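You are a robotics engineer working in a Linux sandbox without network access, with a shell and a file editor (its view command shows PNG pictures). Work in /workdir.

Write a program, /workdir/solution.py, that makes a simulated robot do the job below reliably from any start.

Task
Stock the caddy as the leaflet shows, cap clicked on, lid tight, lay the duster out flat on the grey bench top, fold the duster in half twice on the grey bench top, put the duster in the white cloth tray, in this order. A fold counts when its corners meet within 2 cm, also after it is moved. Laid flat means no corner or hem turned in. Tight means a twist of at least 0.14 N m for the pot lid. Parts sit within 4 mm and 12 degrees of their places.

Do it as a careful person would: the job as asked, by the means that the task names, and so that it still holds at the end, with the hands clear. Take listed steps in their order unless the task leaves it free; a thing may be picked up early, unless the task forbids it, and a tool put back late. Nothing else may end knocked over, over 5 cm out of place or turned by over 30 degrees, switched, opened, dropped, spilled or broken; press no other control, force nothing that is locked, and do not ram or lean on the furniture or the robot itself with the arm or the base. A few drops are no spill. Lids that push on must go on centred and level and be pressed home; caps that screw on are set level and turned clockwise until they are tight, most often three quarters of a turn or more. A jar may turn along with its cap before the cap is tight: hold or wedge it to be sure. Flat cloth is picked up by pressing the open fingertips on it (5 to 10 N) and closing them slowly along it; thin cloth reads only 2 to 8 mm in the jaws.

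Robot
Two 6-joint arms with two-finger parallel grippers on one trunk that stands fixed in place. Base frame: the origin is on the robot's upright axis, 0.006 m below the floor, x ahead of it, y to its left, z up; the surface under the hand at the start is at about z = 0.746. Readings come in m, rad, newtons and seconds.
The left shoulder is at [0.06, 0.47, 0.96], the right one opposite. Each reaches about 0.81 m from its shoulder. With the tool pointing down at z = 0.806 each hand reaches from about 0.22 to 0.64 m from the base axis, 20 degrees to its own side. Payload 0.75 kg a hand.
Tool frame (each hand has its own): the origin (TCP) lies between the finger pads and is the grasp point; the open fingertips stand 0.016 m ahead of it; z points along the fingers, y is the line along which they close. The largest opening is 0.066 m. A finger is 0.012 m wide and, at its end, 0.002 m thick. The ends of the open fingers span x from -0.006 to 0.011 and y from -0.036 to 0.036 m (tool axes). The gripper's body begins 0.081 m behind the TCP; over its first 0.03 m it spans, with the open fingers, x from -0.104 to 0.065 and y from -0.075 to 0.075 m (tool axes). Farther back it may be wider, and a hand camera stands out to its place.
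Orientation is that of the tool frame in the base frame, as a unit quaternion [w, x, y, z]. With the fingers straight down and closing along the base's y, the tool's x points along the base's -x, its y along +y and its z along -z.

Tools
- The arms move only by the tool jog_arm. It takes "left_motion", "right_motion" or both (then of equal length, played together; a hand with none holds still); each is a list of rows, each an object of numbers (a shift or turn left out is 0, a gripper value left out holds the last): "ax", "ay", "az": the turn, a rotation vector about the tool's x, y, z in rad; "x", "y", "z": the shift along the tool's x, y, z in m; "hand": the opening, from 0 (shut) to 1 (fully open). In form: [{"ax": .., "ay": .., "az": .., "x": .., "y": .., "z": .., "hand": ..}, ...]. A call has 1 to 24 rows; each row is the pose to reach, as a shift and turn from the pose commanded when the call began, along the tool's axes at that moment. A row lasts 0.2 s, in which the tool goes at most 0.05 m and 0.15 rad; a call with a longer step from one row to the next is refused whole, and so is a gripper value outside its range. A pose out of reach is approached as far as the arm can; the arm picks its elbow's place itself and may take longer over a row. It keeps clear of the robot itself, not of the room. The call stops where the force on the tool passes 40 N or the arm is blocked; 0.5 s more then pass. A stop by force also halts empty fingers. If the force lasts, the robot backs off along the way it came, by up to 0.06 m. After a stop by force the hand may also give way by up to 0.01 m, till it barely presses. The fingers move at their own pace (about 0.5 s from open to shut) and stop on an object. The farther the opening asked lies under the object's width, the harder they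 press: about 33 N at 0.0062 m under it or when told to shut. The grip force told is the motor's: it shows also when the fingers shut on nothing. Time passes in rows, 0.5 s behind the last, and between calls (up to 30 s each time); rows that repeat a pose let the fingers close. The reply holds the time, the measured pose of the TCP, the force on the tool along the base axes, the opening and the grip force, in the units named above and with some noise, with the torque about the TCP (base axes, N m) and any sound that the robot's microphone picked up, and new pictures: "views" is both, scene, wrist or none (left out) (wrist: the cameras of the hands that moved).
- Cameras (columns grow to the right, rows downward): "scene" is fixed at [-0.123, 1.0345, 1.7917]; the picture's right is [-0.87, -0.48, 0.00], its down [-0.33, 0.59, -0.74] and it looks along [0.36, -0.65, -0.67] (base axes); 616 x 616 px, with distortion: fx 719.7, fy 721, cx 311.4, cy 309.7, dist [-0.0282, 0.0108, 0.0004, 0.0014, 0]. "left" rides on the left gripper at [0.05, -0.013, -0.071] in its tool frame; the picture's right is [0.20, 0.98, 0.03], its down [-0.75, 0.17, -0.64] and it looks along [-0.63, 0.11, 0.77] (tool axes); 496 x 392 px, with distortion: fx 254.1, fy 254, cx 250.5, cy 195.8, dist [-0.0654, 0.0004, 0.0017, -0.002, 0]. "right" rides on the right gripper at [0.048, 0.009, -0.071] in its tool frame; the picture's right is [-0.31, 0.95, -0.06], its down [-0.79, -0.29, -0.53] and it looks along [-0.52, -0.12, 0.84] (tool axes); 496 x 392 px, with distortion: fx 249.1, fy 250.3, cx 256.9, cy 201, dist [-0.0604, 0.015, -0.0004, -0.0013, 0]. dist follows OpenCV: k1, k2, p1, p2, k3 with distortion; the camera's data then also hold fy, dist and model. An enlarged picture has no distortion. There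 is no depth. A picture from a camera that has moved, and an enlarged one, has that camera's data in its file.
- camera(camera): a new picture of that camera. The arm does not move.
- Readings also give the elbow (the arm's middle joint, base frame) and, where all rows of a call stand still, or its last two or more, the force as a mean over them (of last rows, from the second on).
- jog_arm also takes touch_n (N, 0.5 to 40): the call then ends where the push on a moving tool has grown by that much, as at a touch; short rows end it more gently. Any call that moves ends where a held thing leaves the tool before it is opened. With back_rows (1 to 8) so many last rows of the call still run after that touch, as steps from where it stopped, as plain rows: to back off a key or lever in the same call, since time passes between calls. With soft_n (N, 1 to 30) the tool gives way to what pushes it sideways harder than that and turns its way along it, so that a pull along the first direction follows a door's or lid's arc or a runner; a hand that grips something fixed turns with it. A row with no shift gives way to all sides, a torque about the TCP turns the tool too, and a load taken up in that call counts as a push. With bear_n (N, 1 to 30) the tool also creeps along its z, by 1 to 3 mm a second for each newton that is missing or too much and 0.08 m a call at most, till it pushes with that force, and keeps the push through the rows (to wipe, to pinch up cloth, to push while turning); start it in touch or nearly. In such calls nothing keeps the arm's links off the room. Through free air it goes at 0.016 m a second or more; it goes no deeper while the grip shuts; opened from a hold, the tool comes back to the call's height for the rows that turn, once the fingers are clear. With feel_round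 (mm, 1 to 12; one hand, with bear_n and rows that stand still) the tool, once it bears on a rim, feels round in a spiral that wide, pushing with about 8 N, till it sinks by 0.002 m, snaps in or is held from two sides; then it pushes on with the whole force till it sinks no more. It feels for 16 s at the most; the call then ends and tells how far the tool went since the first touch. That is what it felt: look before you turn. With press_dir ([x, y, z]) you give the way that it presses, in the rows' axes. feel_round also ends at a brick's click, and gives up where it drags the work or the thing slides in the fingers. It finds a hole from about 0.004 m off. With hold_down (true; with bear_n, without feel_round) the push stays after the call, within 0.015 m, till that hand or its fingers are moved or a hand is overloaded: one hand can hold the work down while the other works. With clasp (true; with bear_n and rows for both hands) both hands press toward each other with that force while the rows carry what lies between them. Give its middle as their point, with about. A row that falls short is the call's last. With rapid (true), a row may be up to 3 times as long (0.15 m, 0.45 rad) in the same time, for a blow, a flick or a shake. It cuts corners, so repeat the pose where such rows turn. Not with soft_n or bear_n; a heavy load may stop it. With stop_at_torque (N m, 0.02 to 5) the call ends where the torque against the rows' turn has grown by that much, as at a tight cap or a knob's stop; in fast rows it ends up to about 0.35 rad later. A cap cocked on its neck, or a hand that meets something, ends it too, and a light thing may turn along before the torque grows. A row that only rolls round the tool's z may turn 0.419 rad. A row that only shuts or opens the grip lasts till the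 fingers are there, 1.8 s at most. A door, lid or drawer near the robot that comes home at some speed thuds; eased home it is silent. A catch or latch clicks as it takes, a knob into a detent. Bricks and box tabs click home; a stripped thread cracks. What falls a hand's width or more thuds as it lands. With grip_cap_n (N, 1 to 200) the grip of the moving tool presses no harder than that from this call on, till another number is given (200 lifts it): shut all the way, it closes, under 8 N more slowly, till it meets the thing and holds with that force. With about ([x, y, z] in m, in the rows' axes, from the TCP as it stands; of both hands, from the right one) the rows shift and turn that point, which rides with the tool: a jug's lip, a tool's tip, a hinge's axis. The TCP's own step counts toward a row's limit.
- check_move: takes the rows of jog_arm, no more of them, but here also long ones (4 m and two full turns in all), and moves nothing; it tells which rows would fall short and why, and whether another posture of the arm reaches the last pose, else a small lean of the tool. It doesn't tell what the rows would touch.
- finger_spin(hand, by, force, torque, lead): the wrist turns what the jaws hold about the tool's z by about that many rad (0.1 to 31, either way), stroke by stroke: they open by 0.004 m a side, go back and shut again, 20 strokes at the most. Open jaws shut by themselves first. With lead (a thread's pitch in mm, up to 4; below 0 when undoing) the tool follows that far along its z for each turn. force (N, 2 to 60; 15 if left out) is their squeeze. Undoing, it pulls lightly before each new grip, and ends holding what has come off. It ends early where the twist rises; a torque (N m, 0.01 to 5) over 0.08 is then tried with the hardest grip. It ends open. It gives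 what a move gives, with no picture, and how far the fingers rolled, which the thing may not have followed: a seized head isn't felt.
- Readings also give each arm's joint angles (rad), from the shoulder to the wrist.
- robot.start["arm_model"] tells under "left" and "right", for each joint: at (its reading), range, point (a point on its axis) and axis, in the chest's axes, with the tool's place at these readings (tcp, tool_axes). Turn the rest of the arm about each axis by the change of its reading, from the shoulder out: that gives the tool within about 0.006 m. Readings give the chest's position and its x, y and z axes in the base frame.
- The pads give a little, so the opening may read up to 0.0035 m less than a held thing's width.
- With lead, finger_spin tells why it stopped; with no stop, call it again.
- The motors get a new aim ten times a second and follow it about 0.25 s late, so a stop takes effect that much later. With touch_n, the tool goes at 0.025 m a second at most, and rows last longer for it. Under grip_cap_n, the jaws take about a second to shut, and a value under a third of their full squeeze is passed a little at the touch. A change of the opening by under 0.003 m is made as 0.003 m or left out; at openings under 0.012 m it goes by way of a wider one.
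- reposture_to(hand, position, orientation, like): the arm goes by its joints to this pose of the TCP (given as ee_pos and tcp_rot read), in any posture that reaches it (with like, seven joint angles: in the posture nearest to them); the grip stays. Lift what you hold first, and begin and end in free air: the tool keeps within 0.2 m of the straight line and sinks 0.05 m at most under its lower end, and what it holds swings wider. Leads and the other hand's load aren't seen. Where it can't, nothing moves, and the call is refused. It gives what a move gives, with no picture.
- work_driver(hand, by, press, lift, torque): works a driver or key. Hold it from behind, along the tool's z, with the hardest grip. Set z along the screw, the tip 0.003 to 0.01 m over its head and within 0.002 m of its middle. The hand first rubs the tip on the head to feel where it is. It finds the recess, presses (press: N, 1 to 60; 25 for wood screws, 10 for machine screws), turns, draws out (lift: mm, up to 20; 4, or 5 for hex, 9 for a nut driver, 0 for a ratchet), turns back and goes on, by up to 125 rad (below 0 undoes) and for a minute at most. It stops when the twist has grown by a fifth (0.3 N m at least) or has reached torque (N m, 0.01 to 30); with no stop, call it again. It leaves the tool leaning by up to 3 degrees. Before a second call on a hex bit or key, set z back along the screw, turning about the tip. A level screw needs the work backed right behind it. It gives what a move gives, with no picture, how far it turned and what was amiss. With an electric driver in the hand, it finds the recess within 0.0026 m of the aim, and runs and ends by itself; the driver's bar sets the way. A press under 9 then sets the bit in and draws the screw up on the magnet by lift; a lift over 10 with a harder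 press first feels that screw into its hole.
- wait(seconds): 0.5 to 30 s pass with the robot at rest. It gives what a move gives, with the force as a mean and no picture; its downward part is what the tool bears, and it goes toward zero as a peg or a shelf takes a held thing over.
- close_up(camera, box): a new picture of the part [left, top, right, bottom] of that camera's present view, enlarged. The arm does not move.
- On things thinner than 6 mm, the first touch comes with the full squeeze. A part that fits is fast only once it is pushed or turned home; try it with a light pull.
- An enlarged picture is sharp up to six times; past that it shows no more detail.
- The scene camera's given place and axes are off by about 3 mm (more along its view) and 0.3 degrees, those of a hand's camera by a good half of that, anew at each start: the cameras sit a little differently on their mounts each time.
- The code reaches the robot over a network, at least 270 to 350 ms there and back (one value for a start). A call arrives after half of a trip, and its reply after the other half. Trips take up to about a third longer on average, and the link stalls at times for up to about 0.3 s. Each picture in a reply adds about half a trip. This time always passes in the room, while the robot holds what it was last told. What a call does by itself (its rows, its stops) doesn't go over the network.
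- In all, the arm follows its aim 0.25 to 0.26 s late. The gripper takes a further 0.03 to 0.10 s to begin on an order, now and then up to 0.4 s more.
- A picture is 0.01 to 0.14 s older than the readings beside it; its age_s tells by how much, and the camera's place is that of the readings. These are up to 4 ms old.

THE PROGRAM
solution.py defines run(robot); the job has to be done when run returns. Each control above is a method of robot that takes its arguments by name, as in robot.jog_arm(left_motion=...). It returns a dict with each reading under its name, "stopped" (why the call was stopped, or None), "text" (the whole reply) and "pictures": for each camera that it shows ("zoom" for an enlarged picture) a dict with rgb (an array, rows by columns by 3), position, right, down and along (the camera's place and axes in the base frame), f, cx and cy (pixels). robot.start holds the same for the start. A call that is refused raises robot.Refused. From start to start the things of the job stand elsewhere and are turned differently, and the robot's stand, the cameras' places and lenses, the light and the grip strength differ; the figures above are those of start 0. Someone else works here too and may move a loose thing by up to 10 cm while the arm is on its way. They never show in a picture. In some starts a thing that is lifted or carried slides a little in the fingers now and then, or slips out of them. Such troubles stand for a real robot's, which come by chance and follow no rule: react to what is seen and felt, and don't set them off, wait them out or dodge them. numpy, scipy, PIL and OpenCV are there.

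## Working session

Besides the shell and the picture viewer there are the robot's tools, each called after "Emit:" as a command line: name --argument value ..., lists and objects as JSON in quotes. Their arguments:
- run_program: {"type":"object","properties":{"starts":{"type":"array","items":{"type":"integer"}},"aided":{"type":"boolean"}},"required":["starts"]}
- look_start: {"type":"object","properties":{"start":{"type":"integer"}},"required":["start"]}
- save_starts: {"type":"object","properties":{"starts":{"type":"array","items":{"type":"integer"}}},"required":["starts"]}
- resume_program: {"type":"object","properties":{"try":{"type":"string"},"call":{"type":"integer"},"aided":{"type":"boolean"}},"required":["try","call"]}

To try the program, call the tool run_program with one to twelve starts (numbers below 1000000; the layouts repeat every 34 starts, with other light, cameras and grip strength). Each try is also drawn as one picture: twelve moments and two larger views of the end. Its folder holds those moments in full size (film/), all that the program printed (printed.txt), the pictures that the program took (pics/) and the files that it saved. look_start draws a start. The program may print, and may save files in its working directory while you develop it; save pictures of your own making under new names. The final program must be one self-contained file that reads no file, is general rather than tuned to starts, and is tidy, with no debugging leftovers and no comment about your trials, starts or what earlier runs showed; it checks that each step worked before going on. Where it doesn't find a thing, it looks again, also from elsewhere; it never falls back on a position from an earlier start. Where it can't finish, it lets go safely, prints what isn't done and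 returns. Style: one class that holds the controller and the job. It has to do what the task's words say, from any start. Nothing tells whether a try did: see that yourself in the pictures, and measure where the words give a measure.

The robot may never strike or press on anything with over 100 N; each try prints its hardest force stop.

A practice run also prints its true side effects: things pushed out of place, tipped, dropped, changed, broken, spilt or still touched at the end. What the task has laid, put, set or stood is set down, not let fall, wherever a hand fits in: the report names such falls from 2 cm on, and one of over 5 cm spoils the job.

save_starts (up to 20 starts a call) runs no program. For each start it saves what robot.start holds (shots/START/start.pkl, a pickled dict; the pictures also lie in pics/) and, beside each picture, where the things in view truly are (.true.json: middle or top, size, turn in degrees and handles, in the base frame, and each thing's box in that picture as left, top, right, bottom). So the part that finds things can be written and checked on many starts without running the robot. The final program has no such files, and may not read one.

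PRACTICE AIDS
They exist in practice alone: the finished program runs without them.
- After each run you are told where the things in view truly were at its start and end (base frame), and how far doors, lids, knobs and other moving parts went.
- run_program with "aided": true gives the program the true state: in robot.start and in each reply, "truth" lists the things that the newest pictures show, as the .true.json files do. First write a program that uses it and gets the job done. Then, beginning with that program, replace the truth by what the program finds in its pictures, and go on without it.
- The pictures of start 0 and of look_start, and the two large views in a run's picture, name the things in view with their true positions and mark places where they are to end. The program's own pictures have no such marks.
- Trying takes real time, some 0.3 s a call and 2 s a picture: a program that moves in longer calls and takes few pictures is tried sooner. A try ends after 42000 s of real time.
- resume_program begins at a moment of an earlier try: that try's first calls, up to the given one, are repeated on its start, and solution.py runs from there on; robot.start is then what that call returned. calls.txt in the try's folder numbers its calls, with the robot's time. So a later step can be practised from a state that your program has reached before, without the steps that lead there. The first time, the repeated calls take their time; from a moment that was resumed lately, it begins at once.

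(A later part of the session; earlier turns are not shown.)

```bash
cd /workdir && python - <<'E'
from dev.ed import *
F='70_cloth.py'
sub(F,'''            paths[hand].append(self.posture(hand, self.within_reach(hand, frame[:3, :3], frame[:3, 3])))
''','''            paths[hand].append(self.next_posture(hand, frame, [self.q[hand], *paths[hand]][-1]))
''')
sub(F,'''    def sweep(self''','''    def next_posture(self, hand, tips, last):
        """The posture a step from the last that has the fingertips at a pose, turned from it as little as the joints allow."""
        def misfit(q):
            return six_of(inverse(tips) @ self.tool(hand, q) @ pose(np.eye(3), TIPS)) * np.repeat([1.0, 100.0], 3)

        q, last = self.posture(hand, tips @ pose(np.eye(3), -TIPS)), np.clip(last, *SWEEP_RANGE)
        low, high = np.clip([last - 0.3, last + 0.3], *SWEEP_RANGE)
        return q if ((low < q) & (q < high)).all() else least_squares(misfit, last, bounds=(low, high), ftol=1e-4).x

    def sweep(self''')
sub('10_head.py','JOINT_SPARE =','SWEEP_RANGE = np.array([[-2.2, -1.2, 0.6, -2.92, 0.15, -2.92], [2.2, 1.18, 2.79, 2.92, 2.03, 2.92]])\nJOINT_SPARE =')
sub(F,'''                if self.clearance(hand, q, 0.0, ("duster", "bench")) > 0.012:
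''','''                if (self.clearance(hand, q, 0.0, ("duster", "bench")) > 0.012
                        and carry(self.tool(hand, q), hand_points(0.0))[:, 2].min() > self.level + min(0.015, height - 0.01)):
''')
sub(F,"self.stances(hand, start, np.cross(way, UP),","self.stances(hand, start, ANY_WAY,")
sub(F,'''        if over:
            self.hem = grips[0], {hand: -way for hand, way in grips[1].items()}, -grips[2]
        depth = DUSTER_SIZE[int(span < 0.26)]
''','''        depth = DUSTER_SIZE[int(span < 0.26)]
        self.turned_over = over = grips[2] > 0 if span < 0.26 else over
        if over:
            self.hem = grips[0], {hand: -way for hand, way in grips[1].items()}, -grips[2]
''')
sub(F,"self.smoothed, self.turned_over = 0, self.hangs + 1, 0, [], over","self.smoothed = 0, self.hangs + 1, 0, []")
sub(F,"grips = self.reach_hem(rim, DUSTER_SIZE[:2])","grips = self.reach_hem(rim, DUSTER_SIZE[int(over):2])")
sub(F,"((depth - DUSTER_SIZE[0]) / 4 + self.hem[2] * depth / 2) * EX","((depth - DUSTER_SIZE[0]) / 4 + self.hem[2] * (depth / 2 - 0.012) - 0.012) * EX")
E
python build.py - && time python tmp/k3.py 085_start3 085_start1 085_start7 085_start22 085_start23 085_start11| grep -v pull
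```

```text
085_start3 hem right turned1 over0 {'jump': 0.209, 'room': -0.077, 'clear': 0.022, 'low': -0.01, 'gap': 0.046} 
085_start3 hem right turned1 over1 {'jump': 0.209, 'room': -0.077, 'clear': 0.024, 'low': -0.01, 'gap': 0.046} 
085_start3 fold 1 {'jump': 0.202, 'room': -0.077, 'clear': 0.017, 'low': -0.01, 'gap': 0.046} 
085_start3 hem far turned0 over0 {'jump': 0.3, 'room': -0.029, 'clear': 0.029, 'low': -0.003, 'gap': 0.082} 
085_start3 hem far turned0 over1 {'jump': 0.213, 'room': 0.098, 'clear': 0.001, 'low': -0.003, 'gap': 0.082} 
085_start3 fold 2 {'jump': 0.3, 'room': -0.078, 'clear': 0.033, 'low': -0.003, 'gap': 0.082} 
085_start3 hem far turned1 over0 {'jump': 0.162, 'room': 0.025, 'clear': 0.025, 'low': -0.011, 'gap': 0.081} 
085_start3 hem far turned1 over1 {'jump': 0.162, 'room': 0.025, 'clear': 0.025, 'low': -0.011, 'gap': 0.081} 
085_start3 hem left turned1 over0 {'jump': 0.188, 'room': 0.051, 'clear': 0.018, 'low': -0.011, 'gap': 0.04} 
085_start3 hem left turned1 over1 {'jump': 3.175, 'room': -0.077, 'clear': 0.011, 'low': -0.011, 'gap': 0.04} 
085_start3 fold 3 {'jump': 0.179, 'room': 0.051, 'clear': 0.018, 'low': -0.011, 'gap': 0.04} 
085_start3 smooth 0 {'jump': 0.145, 'room': 0.066, 'clear': 0.054, 'low': 0.006, 'gap': 0.009} 
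085_start3 smooth 4 {'jump': 0.121, 'room': 0.105, 'clear': 0.039, 'low': -0.005, 'gap': -0.008} 
085_start1 hem right turned0 over0 {'jump': 0.183, 'room': 0.083, 'clear': 0.016, 'low': -0.006, 'gap': 0.032} 
085_start1 hem right turned0 over1 {'jump': 0.183, 'room': 0.083, 'clear': 0.016, 'low': -0.006, 'gap': 0.032} 
085_start1 hem right turned1 over0 {'jump': 0.214, 'room': 0.022, 'clear': 0.001, 'low': -0.012, 'gap': 0.036} 
085_start1 hem right turned1 over1 {'jump': 3.009, 'room': -0.077, 'clear': 0.004, 'low': -0.012, 'gap': 0.036} 
085_start1 fold 1 {'jump': 0.18, 'room': 0.022, 'clear': 0.009, 'low': -0.012, 'gap': 0.036} 
085_start1 hem far turned0 over0 {'jump': 0.3, 'room': -0.078, 'clear': -0.002, 'low': -0.003, 'gap': 0.095} 
085_start1 hem far turned0 over1 {'jump': 0.184, 'room': 0.085, 'clear': 0.003, 'low': -0.003, 'gap': 0.095} 
085_start1 fold 2 {'jump': 0.3, 'room': -0.078, 'clear': 0.003, 'low': -0.003, 'gap': 0.095} 
085_start1 smooth 0 {'jump': 0.161, 'room': 0.016, 'clear': 0.052, 'low': 0.002, 'gap': 0.009} 
085_start1 smooth 2 {'jump': 0.118, 'room': 0.152, 'clear': 0.02, 'low': 0.004, 'gap': 0.013} 
085_start1 smooth 4 {'jump': 0.146, 'room': 0.052, 'clear': 0.054, 'low': -0.009, 'gap': 0.011} 
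085_start1 smooth 6 {'jump': 0.142, 'room': 0.152, 'clear': 0.052, 'low': 0.003, 'gap': 0.011} 
085_start7 hem near turned0 over1 {'jump': 0.3, 'room': -0.139, 'clear': 0.017, 'low': 0.011, 'gap': 0.07} 
085_start7 hem far turned0 over0 {'jump': 0.958, 'room': -0.078, 'clear': 0.01, 'low': 0.001, 'gap': 0.113} 
085_start7 fold 2 {'jump': 1.774, 'room': -0.08, 'clear': 0.01, 'low': -0.002, 'gap': 0.113} 
085_start7 hem left turned0 over0 {'jump': 0.182, 'room': -0.027, 'clear': 0.017, 'low': -0.006, 'gap': 0.03} 
085_start7 hem left turned0 over1 {'jump': 0.182, 'room': -0.027, 'clear': 0.017, 'low': -0.006, 'gap': 0.03} 
085_start7 smooth 1 {'jump': 0.129, 'room': 0.137, 'clear': 0.003, 'low': -0.006, 'gap': 0.021} 
085_start7 smooth 4 {'jump': 0.121, 'room': 0.073, 'clear': 0.043, 'low': -0.004, 'gap': 0.029} 
085_start7 smooth 5 {'jump': 0.142, 'room': 0.121, 'clear': 0.082, 'low': -0.005, 'gap': 0.06} 
085_start22 hem right turned0 over0 {'jump': 0.199, 'room': -0.065, 'clear': 0.006, 'low': -0.004, 'gap': 0.011} 
085_start22 hem right turned0 over1 {'jump': 0.199, 'room': -0.065, 'clear': 0.006, 'low': -0.004, 'gap': 0.011} 
085_start22 hem right turned1 over0 {'jump': 0.192, 'room': -0.043, 'clear': 0.009, 'low': -0.012, 'gap': 0.029} 
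085_start22 hem right turned1 over1 {'jump': 0.232, 'room': -0.077, 'clear': 0.012, 'low': -0.012, 'gap': 0.029} 
085_start22 fold 1 {'jump': 0.163, 'room': -0.043, 'clear': 0.015, 'low': -0.012, 'gap': 0.029} 
085_start22 hem far turned0 over0 {'jump': 0.538, 'room': -0.078, 'clear': 0.014, 'low': -0.006, 'gap': 0.085} 
085_start22 hem far turned0 over1 {'jump': 0.218, 'room': 0.1, 'clear': 0.002, 'low': -0.006, 'gap': 0.085} 
085_start22 fold 2 {'jump': 0.8, 'room': -0.078, 'clear': 0.019, 'low': -0.006, 'gap': 0.085} 
085_start22 hem far turned1 over0 {'jump': 0.176, 'room': 0.033, 'clear': 0.005, 'low': -0.015, 'gap': 0.084} 
085_start22 hem far turned1 over1 {'jump': 0.176, 'room': 0.033, 'clear': 0.005, 'low': -0.015, 'gap': 0.084} 
085_start22 smooth 0 {'jump': 0.133, 'room': 0.098, 'clear': 0.043, 'low': 0.006, 'gap': 0.006} 
085_start22 smooth 1 {'jump': 0.119, 'room': 0.135, 'clear': 0.062, 'low': 0.007, 'gap': 0.01} 
085_start22 smooth 4 {'jump': 0.122, 'room': 0.091, 'clear': 0.029, 'low': -0.004, 'gap': 0.011} 
085_start22 smooth 5 {'jump': 0.15, 'room': 0.143, 'clear': 0.03, 'low': 0.005, 'gap': 0.008} 
085_start23 hem far turned0 over0 {'jump': 0.3, 'room': -0.061, 'clear': 0.047, 'low': -0.003, 'gap': 0.108} 
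085_start23 hem far turned0 over1 {'jump': 0.191, 'room': 0.082, 'clear': 0.024, 'low': -0.003, 'gap': 0.103} 
085_start23 fold 2 {'jump': 0.3, 'room': -0.078, 'clear': 0.03, 'low': -0.003, 'gap': 0.108} 
085_start23 hem far turned1 over0 {'jump': 0.178, 'room': 0.008, 'clear': 0.036, 'low': -0.015, 'gap': 0.099} 
085_start23 hem far turned1 over1 {'jump': 0.178, 'room': 0.008, 'clear': 0.036, 'low': -0.015, 'gap': 0.099} 
085_start23 hem left turned0 over0 {'jump': 0.193, 'room': 0.031, 'clear': 0.031, 'low': -0.006, 'gap': 0.05} 
085_start23 hem left turned0 over1 {'jump': 0.193, 'room': 0.031, 'clear': 0.031, 'low': -0.006, 'gap': 0.05} 
085_start23 hem left turned1 over0 {'jump': 0.188, 'room': 0.002, 'clear': 0.026, 'low': -0.011, 'gap': 0.052} 
085_start23 hem left turned1 over1 {'jump': 0.181, 'room': -0.077, 'clear': 0.026, 'low': -0.011, 'gap': 0.052} 
085_start23 fold 3 {'jump': 0.166, 'room': 0.002, 'clear': 0.026, 'low': -0.011, 'gap': 0.052} 
085_start23 smooth 0 {'jump': 0.154, 'room': 0.007, 'clear': 0.05, 'low': 0.002, 'gap': 0.012} 
085_start23 smooth 4 {'jump': 0.137, 'room': 0.037, 'clear': 0.039, 'low': -0.009, 'gap': 0.008} 
085_start11 hem right turned0 over0 {'jump': 0.197, 'room': 0.085, 'clear': 0.015, 'low': -0.005, 'gap': 0.043} 
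085_start11 hem right turned0 over1 {'jump': 0.197, 'room': 0.085, 'clear': 0.015, 'low': -0.005, 'gap': 0.043} 
085_start11 hem right turned1 over0 {'jump': 0.227, 'room': 0.085, 'clear': 0.013, 'low': -0.01, 'gap': 0.034} 
085_start11 hem right turned1 over1 {'jump': 3.032, 'room': -0.077, 'clear': 0.009, 'low': -0.01, 'gap': 0.034} 
085_start11 fold 1 {'jump': 0.176, 'room': 0.085, 'clear': 0.012, 'low': -0.01, 'gap': 0.034} 
085_start11 hem far turned0 over0 {'jump': 0.3, 'room': -0.078, 'clear': 0.007, 'low': -0.002, 'gap': 0.09} 
085_start11 hem far turned0 over1 {'jump': 0.199, 'room': 0.085, 'clear': 0.011, 'low': -0.002, 'gap': 0.082} 
085_start11 fold 2 {'jump': 0.474, 'room': -0.078, 'clear': 0.015, 'low': -0.002, 'gap': 0.09} 
085_start11 smooth 0 {'jump': 0.159, 'room': 0.025, 'clear': 0.05, 'low': 0.002, 'gap': 0.008} 
085_start11 smooth 2 {'jump': 0.121, 'room': 0.205, 'clear': 0.049, 'low': 0.004, 'gap': 0.013} 
085_start11 smooth 4 {'jump': 0.147, 'room': 0.048, 'clear': 0.04, 'low': -0.009, 'gap': 0.005} 
085_start11 smooth 6 {'jump': 0.139, 'room': 0.205, 'clear': 0.037, 'low': 0.003, 'gap': 0.01} 
real	3m13.343s
user	3m13.324s
sys	0m0.139s
```

```bash
cd /workdir && ls && wc -l src/*.py dev/harness.py && cat tmp/y3.py
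```

```text
build.py
dev
pics
py
runs
shots
solution.py
src
src_bak_059
src_bak_075
src_bak_082
src_bak_084
src_bak_087
src_bak_092
start0
tmp
   291 src/10_head.py
   455 src/20_vision.py
   193 src/30_control.py
    87 src/35_plan.py
   234 src/40_look.py
   187 src/50_find.py
   529 src/60_stock.py
   736 src/70_cloth.py
    78 src/90_job.py
    97 dev/harness.py
  2887 total
def experiment(j):
    if not j.seated:
        j.achieve(j.prepare,tries=3);j.mark('cal')
        for n in SEATS:
            j.achieve(j.stock,n,tries=6)
            if n=='lid': j.achieve(j.tighten_lid,tries=2);j.mark('tight')
        j.park(j.caddy_corners());j.mark('stocked')
    if j.site is None: j.achieve(j.find_tray,tries=2);j.achieve(j.clear_site,tries=2);j.mark('site')
    j.achieve(j.fold_duster,tries=3);j.mark('folded');j.achieve(j.put_away,tries=2);j.mark('end')
```

```bash
cd /workdir && sed -n 1,420p src/70_cloth.py
```

```text
    # ------------------------------------------------------------ room for the duster

    def towing(self, name, shift):
        """How to tow the caddy by the can or the pot's lid: (tool pose, opening) or None."""
        hand, here, skip = self.stocker, self.place["caddy"], (name, SEATS[name][0])
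        holds = [self.best_hold(hand, (name, grip_of(TOW_AT[name], lean)), skip) for lean in LEANS]
        self.move_caddy(shifted(here, shift))
        options = [(ease + later - 0.5 * np.arccos(-tool[2, 2]), tool, width) for ease, tool, width in filter(None, holds)
                   for later in [self.ease(hand, shifted(tool, shift), width, skip)] if later is not None
                   and np.abs(self.posture(hand, tool) - self.posture(hand, shifted(tool, shift))).max() < 1.3]
        self.move_caddy(here)
        return max(options, key=lambda option: option[0])[1:] if options else None

    def tow_caddy(self, name, shift, tool, width):
        hand, before = self.stocker, self.seat(name)[:3, 3]
        self.travel(hand, self.posture(hand, shifted(tool, 0.085 * UP)), width)
        self.track_caddy(self.look(hand, self.caddy_corners()))
        tool = shifted(tool, self.seat(name)[:3, 3] - before)
        self.approach(hand, tool, (0.01, 0.0))
        self.close_on(hand, name, self.seat(name))
        self.held[hand] = None
        self.lost["caddy"] = self.place["caddy"][:3, 3]
        self.slide(hand, shifted(tool, shift), 0.01, touching=True)
        self.note('towed', name, shift, (self.tool(hand) - shifted(tool, shift))[:3, 3] * 1000, self.force(hand))  #D
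        self.move_caddy(shifted(self.place["caddy"], shift))
        self.slide(hand, self.tool(hand), touching=True)
        self.set_jaws(hand, width)
        self.slide(hand, shifted(self.tool(hand), 0.09 * UP))
        self.refind_caddy()
        del self.lost["caddy"]
        self.note('   now', self.place["caddy"][:3, 3], [(n, self.true(n)['centre'][2], self.true(n)['tilt'], self.true(n)['yaw']) for n in ('can', 'oil', 'cap', 'lid', 'pot', 'caddy') if self.true(n)])  #D

    def clear_site(self):
        """Choose where the duster is to lie flat, and draw the caddy aside if it is in the way."""
        ring = np.vstack([even_ring(box_corners(part * DUSTER_SIZE)[:4], 0.0447) for part in (1.0, 0.4)])
        sites = np.array([pose(about_z(yaw), spot) for yaw in np.arange(-3, 4) * 0.1
                          for spot in level_grid(np.array([0.44, -0.02, self.level]), 0.15, 0.015).reshape(-1, 3)])
        rims = ring @ sites[:, :3, :3].transpose(0, 2, 1) + sites[:, None, :3, 3]

        def room(name, frame, enough):
            gaps = distance_to(name, frame, rims.reshape(-1, 3) + 0.003 * UP).reshape(len(sites), -1)
            return -np.maximum(enough - gaps.min(1), 0) ** 2

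        reach = np.max([length(flat(sites[:, :3, 3] + sites[:, :3, :3] @ [0.11, -0.145 * SENSE[hand], 0] - SHOULDER[hand]))
                        for hand in HANDS], 0)
        merit = (sum(room(name, self.place[name], 0.07) for name in ("tray", "rest", "leaflet") if name in self.place)
                 - np.maximum(0.06 - self.bench_margin(rims).min(1), 0) ** 2 - 0.5 * np.maximum(reach - 0.58, 0) ** 2)
        caddy, options = self.place["caddy"], []
        for name, far, way in [("can", 0.0, 0.0), *itertools.product(TOW_AT, np.arange(0.04, 0.33, 0.04), np.arange(-3, 4) * 0.15)]:
            hole = np.r_[HOLES[SEATS[name][0]][:2], 0]
            shift = far * np.sign(hole[0]) * heading(bearing(caddy[:, 0]) + way)
            ends = [shifted(caddy, shift) @ hinge(about_z(swerve), hole) for swerve in (0.0, way - hole[1] / hole[0])]
            edge = np.vstack([even_ring(self.caddy_corners(end)[:4], 0.02) for end in ends])
            if not far or (self.bench_margin(edge).min() > 0.02 and all(
                    distance_to(name, self.place[name], edge).min() > 0.025 for name in ("leaflet", "tray", "rest") if name in self.place)):
                total = merit + 0.6 * room("caddy", shifted(caddy, shift), 0.12)
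                options.append((total.max() - 0.0006 * (far > 0) - 0.003 * far - 0.0008 * abs(way), name, shift, sites[total.argmax()]))
        for score, name, shift, self.site in sorted(options, key=lambda option: -option[0]):
            self.note('site', score * 1e3, shift, self.site[:3, 3], bearing(self.site[:, 0]))  #D
            if not shift.any():
                break
            towing = self.towing(name, shift)
            if towing:
                return self.tow_caddy(name, shift, *towing)

    # ------------------------------------------------------------ handling cloth

    def cloth_chart(self, views, grid):
        """For places on the bench: 1 where the duster shows, -1 where a view shows bare ground, else 0."""
        cloth, bare = 0.0, 0.0
        for view in views:
            share, (_, saturation, value) = tint(view, "cloth").copy(), cv2.split(view["hsv"])
            for name in {"rest", "oil", "rod", "brush"} & set(self.place):
                hull = cv2.convexHull(project(view, self.extent(name, margin=0.004)).clip(-9999, 9999).astype(np.int32))
                cv2.fillConvexPoly(share, hull * (np.abs(hull).max() < 9999), 0)
            pixels, printed = project(view, grid), self.on_leaflet(view, grid.reshape(-1, 3)).reshape(grid.shape[:-1])
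            cloth = np.maximum(cloth, sample(share, pixels) * ~printed)
            bare = np.maximum(bare, sample(cv2.erode(ramp(value, 0.64, 0.76) * ramp(saturation, 0.28, 0.18), np.ones((3, 3))), pixels))
        return cloth * (1 - bare) - bare

    def see_duster(self):
        """The duster's rim on the bench, as both hands' cameras see it from above."""
        for half in (0.3, 0.45, 0.45, 0.3):
            centre, goals = flat(self.place["duster"][:3, 3]) + self.level * UP, {}
            for hand in HANDS:
                aside = centre - 0.1 * SENSE[hand] * EY
                q = self.outlook(hand, aside, 0.4, SENSE[hand] * np.pi / 2 - bearing(aside - SHOULDER[hand]))
                goals[hand] = self.resting_posture(hand) if q is None else q
            self.go(goals)
            views, grid = [self.look(hand) for hand in HANDS], level_grid(centre, half, 0.0015)
            rim = rim_of(np.maximum(self.cloth_chart(views, grid + 0.002 * UP), 0), grid)
            if rim is not None:
                self.place["duster"] = pose(self.place["duster"][:3, :3], (rim.min(0) + rim.max(0)) / 2)
                if length(self.place["duster"][:3, 3] - centre) < 0.08:
                    self.cloth_note(views, rim)  #D
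                    return rim
        raise RuntimeError("the duster was not found")

    def tips(self, hand):
        """The pose of the fingertips."""
        return self.tool(hand) @ pose(np.eye(3), TIPS)

    def next_posture(self, hand, tips, last):
        """The posture a step from the last that has the fingertips at a pose, turned from it as little as the joints allow."""
        def misfit(q):
            return six_of(inverse(tips) @ self.tool(hand, q) @ pose(np.eye(3), TIPS)) * np.repeat([1.0, 100.0], 3)

        q, last = self.posture(hand, tips @ pose(np.eye(3), -TIPS)), np.clip(last, *SWEEP_RANGE)
        low, high = np.clip([last - 0.3, last + 0.3], *SWEEP_RANGE)
        return q if ((low < q) & (q < high)).all() else least_squares(misfit, last, bounds=(low, high), ftol=1e-4).x

    def sweep(self, stops, step=0.02, widths=None, touching=True):
        """Move the fingertips of one or both hands, in step, through some poses."""
        stops = [{hand: self.tips(hand) for hand in stops[0]}, *stops]
        moves = np.array([[six_of(inverse(a[hand]) @ b[hand]) for hand in a] for a, b in zip(stops, stops[1:])])
        rows = np.r_[0, np.cumsum(np.maximum(length(moves[..., :3]) / 0.12, length(moves[..., 3:]) / step).max(1) + 1e-6)]
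        paths = {hand: [] for hand in stops[0]}
        for part, hand in itertools.product(np.interp(self.eased(rows[-1]) * rows[-1], rows, range(len(rows))), paths):
            index = min(int(part), len(moves) - 1)
            frame = between(stops[index][hand], stops[index + 1][hand], part - index)
            paths[hand].append(self.next_posture(hand, frame, [self.q[hand], *paths[hand]][-1]))
        self.follow(paths, widths, touching)

    def stances(self, hand, spot, ways, moves=()):
        """Poses of fingertips that stand level round a spot, close along one of some ways and can make some moves.

        Gives (merit, the pose and those that it moves to), the best first.
        """
        options = []
        for way, flip, lean in itertools.product(np.atleast_2d(ways), (-1, 1), np.arange(-6, 7) * 0.14):
            path = [move @ pose(pointing_down(bearing(way) + flip * np.pi / 2, lean), spot) for move in (np.eye(4), *moves)]
            tools = [tips @ pose(np.eye(3), -TIPS) for tips in path]
            eases = list(itertools.takewhile(lambda ease: ease is not None, (self.ease(hand, tool, 0.05, ()) for tool in tools)))
            if len(eases) == len(tools) and np.abs(np.diff([self.posture(hand, tool) for tool in tools], axis=0)).max(initial=0) < 2.6:
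                options.append((np.mean(eases) - 0.6 * abs(lean) - 0.3 * SENSE[hand] * path[0][1, 0], path))
        return sorted(options, key=lambda option: -option[0])

    def hand_gap(self, stances):
        """How near the hands and forearms come to each other at these poses of the fingertips."""
        tools = {hand: tips @ pose(np.eye(3), -TIPS) for hand, tips in stances.items()}
        points = hand_points(0.03)[hand_points(0.03)[:, 2] < -0.05]
        left, right = (np.vstack([carry(tool, points), self.arm_spine(hand, self.posture(hand, tool))[7:14, :3]])
                       for hand, tool in tools.items())
        girth = np.r_[np.zeros(len(points)), np.full(7, 0.05)]
        return (length(left[:, None] - right) - girth[:, None] - girth).min()

    def pair_up(self, options):
        """The best stances of both hands that keep them apart: (merit, poses) or None."""
        for pair in sorted(itertools.product(*options.values()), key=lambda pair: -pair[0][0] - pair[1][0])[:400]:
            stops = [dict(zip(options, stop)) for stop in zip(pair[0][1], pair[1][1])]
            if all(self.hand_gap(stop) > 0.025 for stop in stops):
                return pair[0][0] + pair[1][0], stops[0]
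        return None

    def press(self, rows, widths, force):
        """Take the fingertips through rows of stances and openings while they bear on the bench."""
        aims = {}
        for hand in rows[0]:
            path = [self.posture(hand, stances[hand] @ pose(np.eye(3), -TIPS)) for stances in rows]
            aims[hand] = self.lead(hand, path) + [self.strain(hand, q, force * ramp(i, -1, 1)) for i, q in enumerate(path)]
        self.play(aims, dict.fromkeys(aims, widths))

    def stroke(self, stances, widths, force, outward=None):
        """Move the fingertips along the cloth: both alike, or the outward one while the other stays."""
        self.press([self.raised(stances, 0.0, outward, width / 2) for width in widths], widths, force)

    def holds_cloth(self, hand):
        return 0.0008 < self.width(hand) < 0.02

    def check_hold(self, hands):
        if not all(map(self.holds_cloth, hands)):
            raise RuntimeError("the duster slipped out of the fingers")

    @staticmethod
    def raised(stances, height, moves=None, part=1.0):
        return {hand: shifted(tips, height * UP + part * (moves or {}).get(hand, 0.0)) for hand, tips in stances.items()}

    def hover_over(self, stances, width, beside=False):
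        """Go to some poses of the fingertips; a hand that goes alone sends the other away, unless it is to work beside it."""
        goals = {hand: self.posture(hand, self.within_reach(hand, tips[:3, :3], tips[:3, 3])) for hand, tips in stances.items()}
        if len(goals) == 1 and not beside:
            return self.travel(*goals.popitem(), width)
        self.follow({hand: self.route(hand, q) for hand, q in goals.items()}, dict.fromkeys(goals, width))

    def take_aim(self, stances, rim):
        """Come over some stances and correct them by how each hand's own camera sees the duster's rim."""
        self.hover_over(self.raised(stances, 0.03, {hand: tips[:3, 2] for hand, tips in stances.items()}, -0.1), OPENING)
        edges, aimed = [(rim[::2] + 0.002 * UP, unit(np.roll(rim, -3, 0) - np.roll(rim, 3, 0))[::2], "cloth")], {}
        for hand, tips in stances.items():
            view = self.look(hand)
            frame = fit_pose([view], lambda eye: edges, np.eye(4), [0, 0, 0, 0.004, 0.004, 0], (0.016, 0.012, 0.008))[0]
            grid = level_grid(tips[:3, 3], 0.012, 0.003)
            self.note('aim', hand, frame[:2, 3] * 1000, sample(tint(view, "cloth"), project(view, grid)).mean()); self.draw(view, lambda eye: edges, frame, 'aim')  #D
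            if sample(tint(view, "cloth"), project(view, grid)).mean() < 0.3:
                raise RuntimeError("the duster is not where it was")
            aimed[hand] = frame @ tips
        return aimed

    def touch_down(self, stances, width, height=0.016):
        self.sweep([self.raised(stances, height)], 0.025, dict.fromkeys(stances, width), False)
        self.sweep([self.raised(stances, 0.002)], 0.008)

    def gather(self, stances, width, force, outward=None):
        """Shut the fingertips along the cloth: from both sides, or from outward to a finger that stays."""
        widths = np.r_[width, np.linspace(width, 0, 8)]
        self.stroke(stances, widths, force, outward)
        if max(map(self.width, stances)) > 0.012:
            self.press([stances] * 2, 0.0, force)
        self.press([self.raised(stances, 0.004)] * 2, 0.0, 0.0)
        for hand in stances: self.note('pinch', hand, width, force, self.width(hand), self.force(hand), (self.tips(hand) - stances[hand])[:3, 3] * 1000, stances[hand][:2, 3] * 1000, 'lean', np.arccos(-stances[hand][2, 2]))  #D

    def pinch(self, stances, width, force, outward):
        """Take hold of flat cloth; a hand that stays empty tries again, wider and harder."""
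        empty = stances
        for more, tilt in ((0.0, 0.0), (2.0, 0.035), (4.0, -0.07)):
            empty = {hand: tips @ pose(turn(tilt * EX), 0) for hand, tips in empty.items()}
            self.touch_down(self.raised(empty, 0.0, outward, width / 2), width)
            self.gather(empty, width, force + more, outward)
            empty = {hand: tips for hand, tips in empty.items() if not self.holds_cloth(hand)}
            if not empty:
                break
            self.stroke(empty, np.linspace(0, width, 5), 2.0, outward)
            width = min(width + 0.006, OPENING)
        self.check_hold(stances)

    def rub(self, stances, frame, goal, width, force):
        """Draw and turn the fingertips, and the cloth under them, along the bench as a frame goes to a goal."""
        step = six_of(inverse(frame) @ goal)
        parts = np.r_[0, 0, self.eased(max(length(step[3:]) / 0.014, length(step[:3]) / 0.09))]
        self.touch_down(stances, width)
        self.press([{hand: between(frame, goal, part) @ inverse(frame) @ tips for hand, tips in stances.items()}
                    for part in parts], width, force)
        self.sweep([self.raised({hand: self.tips(hand) for hand in stances}, 0.07)], touching=False)

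    # ------------------------------------------------------------ spreading

    def site_corner(self, hand, side, inset=0.0):
        """A corner of the site: side is -1 for the near edge and 1 for the far one."""
        return carry(self.site, (DUSTER_SIZE / 2 - inset) * [side, -SENSE[hand], 0])

    def draw_corner(self, rim, jobs):
        """Of some jobs, each a point of the rim and a goal, do the longest: slide that corner of the duster there."""
        options = []
        for (index, goal), hand in itertools.product(jobs, HANDS):
            inward = unit(rim[index - 15] + rim[(index + 15) % len(rim)] - 2 * rim[index])
            spot = rim[index] + 0.014 * inward
            options += [(merit + 10 * length(goal - spot) - 0.5 * abs(path[0][:3, 1] @ inward), hand, path[0], goal - spot)
                        for merit, path in self.stances(hand, spot, ANY_WAY, [pose(np.eye(3), part * (goal - spot)) for part in (0.5, 1.0)])]
        if not options:
            raise RuntimeError("the duster is out of reach")
        _, hand, tips, move = max(options, key=lambda option: option[0])
        self.note('PULL', hand, tips[:2, 3], move[:2])  #D
        self.take_aim({hand: tips}, rim)
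        self.place["duster"] = shifted(self.place["duster"], move / 2)
        self.rub({hand: tips}, tips, shifted(tips, move), 0.012, 3.0)
        self.pulls += 1

    def pull_out(self, rim):
        """Draw an end of a heap's near side toward its corner of the site, and farther if the heap has not opened."""
        inset = 0.035 - 0.02 * np.clip(self.pulls - 1, 0, 2) * EY
        self.draw_corner(rim, [((rim @ self.site[:3, :3] @ [-1.0, -0.6 * SENSE[hand], 0]).argmax(), self.site_corner(hand, -1, inset))
                               for hand in HANDS])

    def smooth(self, rim, goal):
        """Hold the duster down with one hand, and stroke it out toward a place with the other."""
        way = unit(goal - rim.mean(0))
        line = goal - np.outer(np.arange(0, 0.28, 0.004), way)
        line = line[ring_depth(rim, line) > 0.012]
        start, pin, options = line[10], line[-1], []
        for hand in HANDS:
            pair = self.pair_up({hand: self.stances(hand, start, ANY_WAY, [pose(np.eye(3), goal - start)]),
                                 OTHER[hand]: self.stances(OTHER[hand], pin, ANY_WAY, [np.eye(4)])})
            options += [(*pair, hand)] if pair else []
        if not options:
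            raise RuntimeError("the duster is out of reach")
        _, stances, hand = max(options, key=lambda option: option[0])
        self.note('SMOOTH', hand, start[:2], goal[:2], pin[:2])  #D
        self.hover_over(self.raised(stances, 0.08), 0.012)
        pin = {OTHER[hand]: stances.pop(OTHER[hand])}
        self.touch_down(pin, 0.012)
        self.press([pin] * 3, 0.012, 7.0)
        self.rub(stances, stances[hand], shifted(stances[hand], goal - start), 0.012, 2.5)
        self.sweep([self.raised(pin, 0.07)], touching=False)

    @staticmethod
    def corner_hold(hand, tips, outward, way, hanging, twist=0.0):
        """The orientation of a hand that has pinched a corner along its diagonal, as the duster lies (0) or hangs (1).

        The hem leads along a way.  A twist above zero tightens the hem, one below zero the duster's side.
        """
        aside = -SENSE[hand] * np.sign(way[0]) * np.cross(UP, way)
        diagonal = unit((1 - twist) * way + (1 + twist) * aside)
        return (turn((hanging * np.pi / 2 + max(twist, 0.0)) * np.cross(way, UP))
                @ turn(hanging * np.pi / 2 * np.cross(UP, diagonal)) @ swing(outward, diagonal) @ tips[:3, :3])

    def hems(self, rim, widths):
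        """Pairs of corners that may end a hem of one of some widths, the likeliest first.

        A heap is best taken by its near side.  Of a duster that has been spread, a hem at
        the side is preferred, since hanging opens what is at the bottom.
        """
        options, spread = [], ramp(ring_area(rim) / DUSTER_SIZE[:2].prod(), 0.62, 0.8) if not self.hangs else 1.0
        for first, second in itertools.permutations(rim_corners(rim), 2):
            apart, inward = length(second[0] - first[0]), unit(np.cross(UP, second[0] - first[0]))
            ahead, aside, _ = inward @ self.site[:3, :3]
            beyond = -((rim - first[0]) @ inward).min()
            bent = length(np.linspace(first[0], second[0], 20)[:, None] - rim).min(1).mean()
            as_hem = (first[3] + second[3] + 1.5 * np.exp(-((apart + 0.005 - widths) / 0.022) ** 2).max() - 60 * bent
                      + 0.3 * ahead + 0.8 * aside ** 2 * (len(widths) > 1) + self.random.normal(0, 0.15))
            score = spread * as_hem + (1 - spread) * (2 * ahead + 1.5 * ramp(apart, 0.22, 0.27) - 1) - 25 * beyond
            if widths.min() - 0.045 < apart < 0.37 and beyond < 0.06 and score > 0.9 - 0.2 * self.pulls:
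                options.append((score, first, second))
                self.note('hem', score, first[0][:2], first[3], second[0][:2], second[3])  #D
        return [option[1:] for option in sorted(options, key=lambda option: -option[0])]

    def hem_grips(self, rim, first, second):
        """How to take a hem by its corners: stances, the ways to the tips and the side of the site for it; or None."""
        inward, options, outward = unit(np.cross(UP, second[0] - first[0])), {}, {}
        side = 1 if inward @ self.site[:3, 0] < -0.5 else -1
        for hand, (tip, hem, flank, square) in zip(HANDS[::-side], [(first[0], first[2], first[1], first[3]), second]):
            if square < 0.4:
                hem, flank = unit(first[0] + second[0] - 2 * tip), inward
            spots = tip + 0.02 * hem + 0.016 * flank + np.outer(np.arange(0, 0.02, 0.002), hem + flank)
            outward[hand] = -unit(hem + flank)
            spot = spots[np.minimum(ring_depth(rim, spots), 0.012).argmax()] - 0.027 * outward[hand]
            goal = carry(self.site, [0.11 * side, -SENSE[hand] * (length(first[0] - second[0]) / 2 - 0.03), 0])
            options[hand] = self.stances(hand, spot, outward[hand], [pose(np.eye(3), 0.027 * outward[hand])] + [
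                shifted(hinge(self.corner_hold(hand, np.eye(4), outward[hand], side * self.site[:3, 0], hanging), spot),
                        goal - spot + hanging * 0.2 * (UP - side * self.site[:3, 0])) for hanging in (1, 0)])
        pair = self.pair_up(options)
        self.note('grips', side, first[0][:2], second[0][:2], [len(s) for s in options.values()], bool(pair))  #D
        return pair and (pair[1], outward, side)

    def reach_hem(self, rim, widths):
        """How to take the best hem; or None, after a pull that brings one into reach or into sight."""
        for corners in self.hems(rim, widths)[:3]:
            grips = self.hem_grips(rim, *corners)
            if grips:
                return grips
            near, far = sorted((corner[0] for corner in corners), key=lambda tip: tip[0])
            if far[0] - near[0] > 0.15 and self.pulls < 2:
                return self.draw_corner(rim, [(length(rim - near).argmin(), near + 0.075 * unit((rim.mean(0) - near) * EY))])
        return self.pull_out(rim)

    def span(self):
        return length(self.tips("left")[:3, 3] - self.tips("right")[:3, 3])

    def hem_poses(self, line, span, back, height, hanging, twist=0.0):
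        """The poses of fingertips that hold a hem so far back from a frame's y axis, where it is to lie, and so high."""
        poses, (stances, outward, side) = {}, self.hem
        for hand in HANDS:
            spot = carry(line, [-side * (HEM_INSET + back), -SENSE[hand] * span / 2, height])
            for part in np.linspace(hanging, 0, 8):
                poses[hand] = pose(self.corner_hold(hand, stances[hand], outward[hand], side * line[:3, 0], part, twist), spot)
                q = self.posture(hand, self.within_reach(hand, poses[hand][:3, :3], spot))
                if (self.clearance(hand, q, 0.0, ("duster", "bench")) > 0.012
                        and carry(self.tool(hand, q), hand_points(0.0))[:, 2].min() > self.level + min(0.015, height - 0.01)):
                    break
            if part < hanging: self.note('   less hanging', hand, back, height, hanging, part)  #D
        return poses

    def hem_line(self, depth=DUSTER_SIZE[0]):
        """Where on the site the held hem is to lie when so much cloth hangs from it."""
        return self.site @ pose(np.eye(3), ((depth - DUSTER_SIZE[0]) / 4 + self.hem[2] * (depth / 2 - 0.012) - 0.012) * EX)

    def hang(self, rim, stances, outward, side):
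        """Lift the duster by two corners and stretch the hem between them; gives the span of the hands."""
        self.hem = stances, outward, side
        self.pinch(self.take_aim(stances, rim), 0.036, 4.5, {hand: 1.5 * way for hand, way in outward.items()})
        self.snap('pinched', self.place["duster"][:3, 3], (0.3, 0.36, 0.02))  #D
        span, reached, line = np.clip(self.span() - 0.015, 0.18, 0.27), 0.0, self.hem_line()
        self.place["duster"] = self.site
        lifted, aloft = self.raised(stances, 0.08), self.hem_poses(line, span, 0.16, 0.36, 1, -0.15)
        midway = {hand: pose(between(lifted[hand], aloft[hand], 0.6)[:3, :3], (lifted[hand] + aloft[hand])[:3, 3] / 2) for hand in HANDS}
        apart = (midway["right"] - midway["left"])[:3, 3]
        self.sweep([lifted, self.raised(midway, 0.06, {hand: SENSE[hand] * unit(apart) for hand in HANDS}, (span - length(apart)) / 2),
                    aloft], 0.025)
        while span < 0.31 and self.span() > reached + 0.008:
            self.check_hold(HANDS)
            span, reached = min(span + 0.015, 0.31), self.span()
            self.sweep([self.hem_poses(line, span, 0.16, 0.36, 1, -0.15)])
            self.note('   span', span, self.span(), self.force('left'), self.force('right'))  #D
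        self.snap('hanging', self.site[:3, 3], (0.2, 0.4, 0.38))  #D
        self.check_hold(HANDS)
        return self.span()

    def lay_hem(self, line, span, stops, beyond=0.0):
        """Bring the held hem by way of some stops down to a line, stroke its corners out and brush on so far beyond them."""
        stops = [*stops, (0.004, 0.025, 0.35, 0.15), (0.0, 0.004, 0)]
        self.sweep([self.hem_poses(line, span, *stop) for stop in stops], 0.016)
        self.snap('down', line[:3, 3], (0.3, span + 0.1, 0.02))  #D
        ends, side = self.hem_poses(line, span, 0.0, 0.0, 0), self.hem[2]
        ways = {hand: unit(side * line[:3, 0] - SENSE[hand] * line[:3, 1]) for hand in HANDS}
        self.stroke(ends, np.r_[0, np.linspace(0, 0.042, 7), 0.042], 3.0, ways)
        if beyond:
            self.sweep([self.raised(ends, 0.005, ways, 0.021), self.raised(ends, 0.005, ways, beyond)], 0.012, dict.fromkeys(HANDS, 0.02))
        self.sweep([self.raised(ends, 0.07, ways, max(beyond, 0.021))], touching=False)

    def trail(self, holds):
        """Lay down what some hands still hold of the hanging duster, drawing it toward the site's near corners."""
        self.sweep([{hand: pose(swing(tips[:3, 2], -UP) @ tips[:3, :3], self.site_corner(hand, side, 0.085) + way) for hand, tips in holds.items()}
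                    for side, way in ((1, 0.25 * UP), (-1, 0.015 * UP - 0.04 * EX))], 0.025)

    def spread(self, rim, over):
        """Hang the duster by a hem and draw it over the site, if need be the other way up; a heap with no hem is pulled wider."""
        grips = self.reach_hem(rim, DUSTER_SIZE[int(over):2])
        if not grips:
            return
        over = over or (not self.hangs and V.get('over', False))  #D
        self.folds, self.hangs, self.pulls, self.smoothed = 0, self.hangs + 1, 0, []
        span = self.hang(rim, *grips)
        depth = DUSTER_SIZE[int(span < 0.26)]
        self.turned_over = over = grips[2] > 0 if span < 0.26 else over
        if over:
            self.hem = grips[0], {hand: -way for hand, way in grips[1].items()}, -grips[2]
        self.note('LAY', depth, over)  #D
        self.lay_hem(self.hem_line(depth), span, [
            (depth + 0.035, depth + 0.01, 1, -0.15), (depth - 0.015, depth - 0.047, 1, -0.15), (0.17, 0.16, 1),
            (0.09, 0.08, 0.85, 0.18), (0.025, 0.055, 0.6, 0.18)], 0.05 * over)
```

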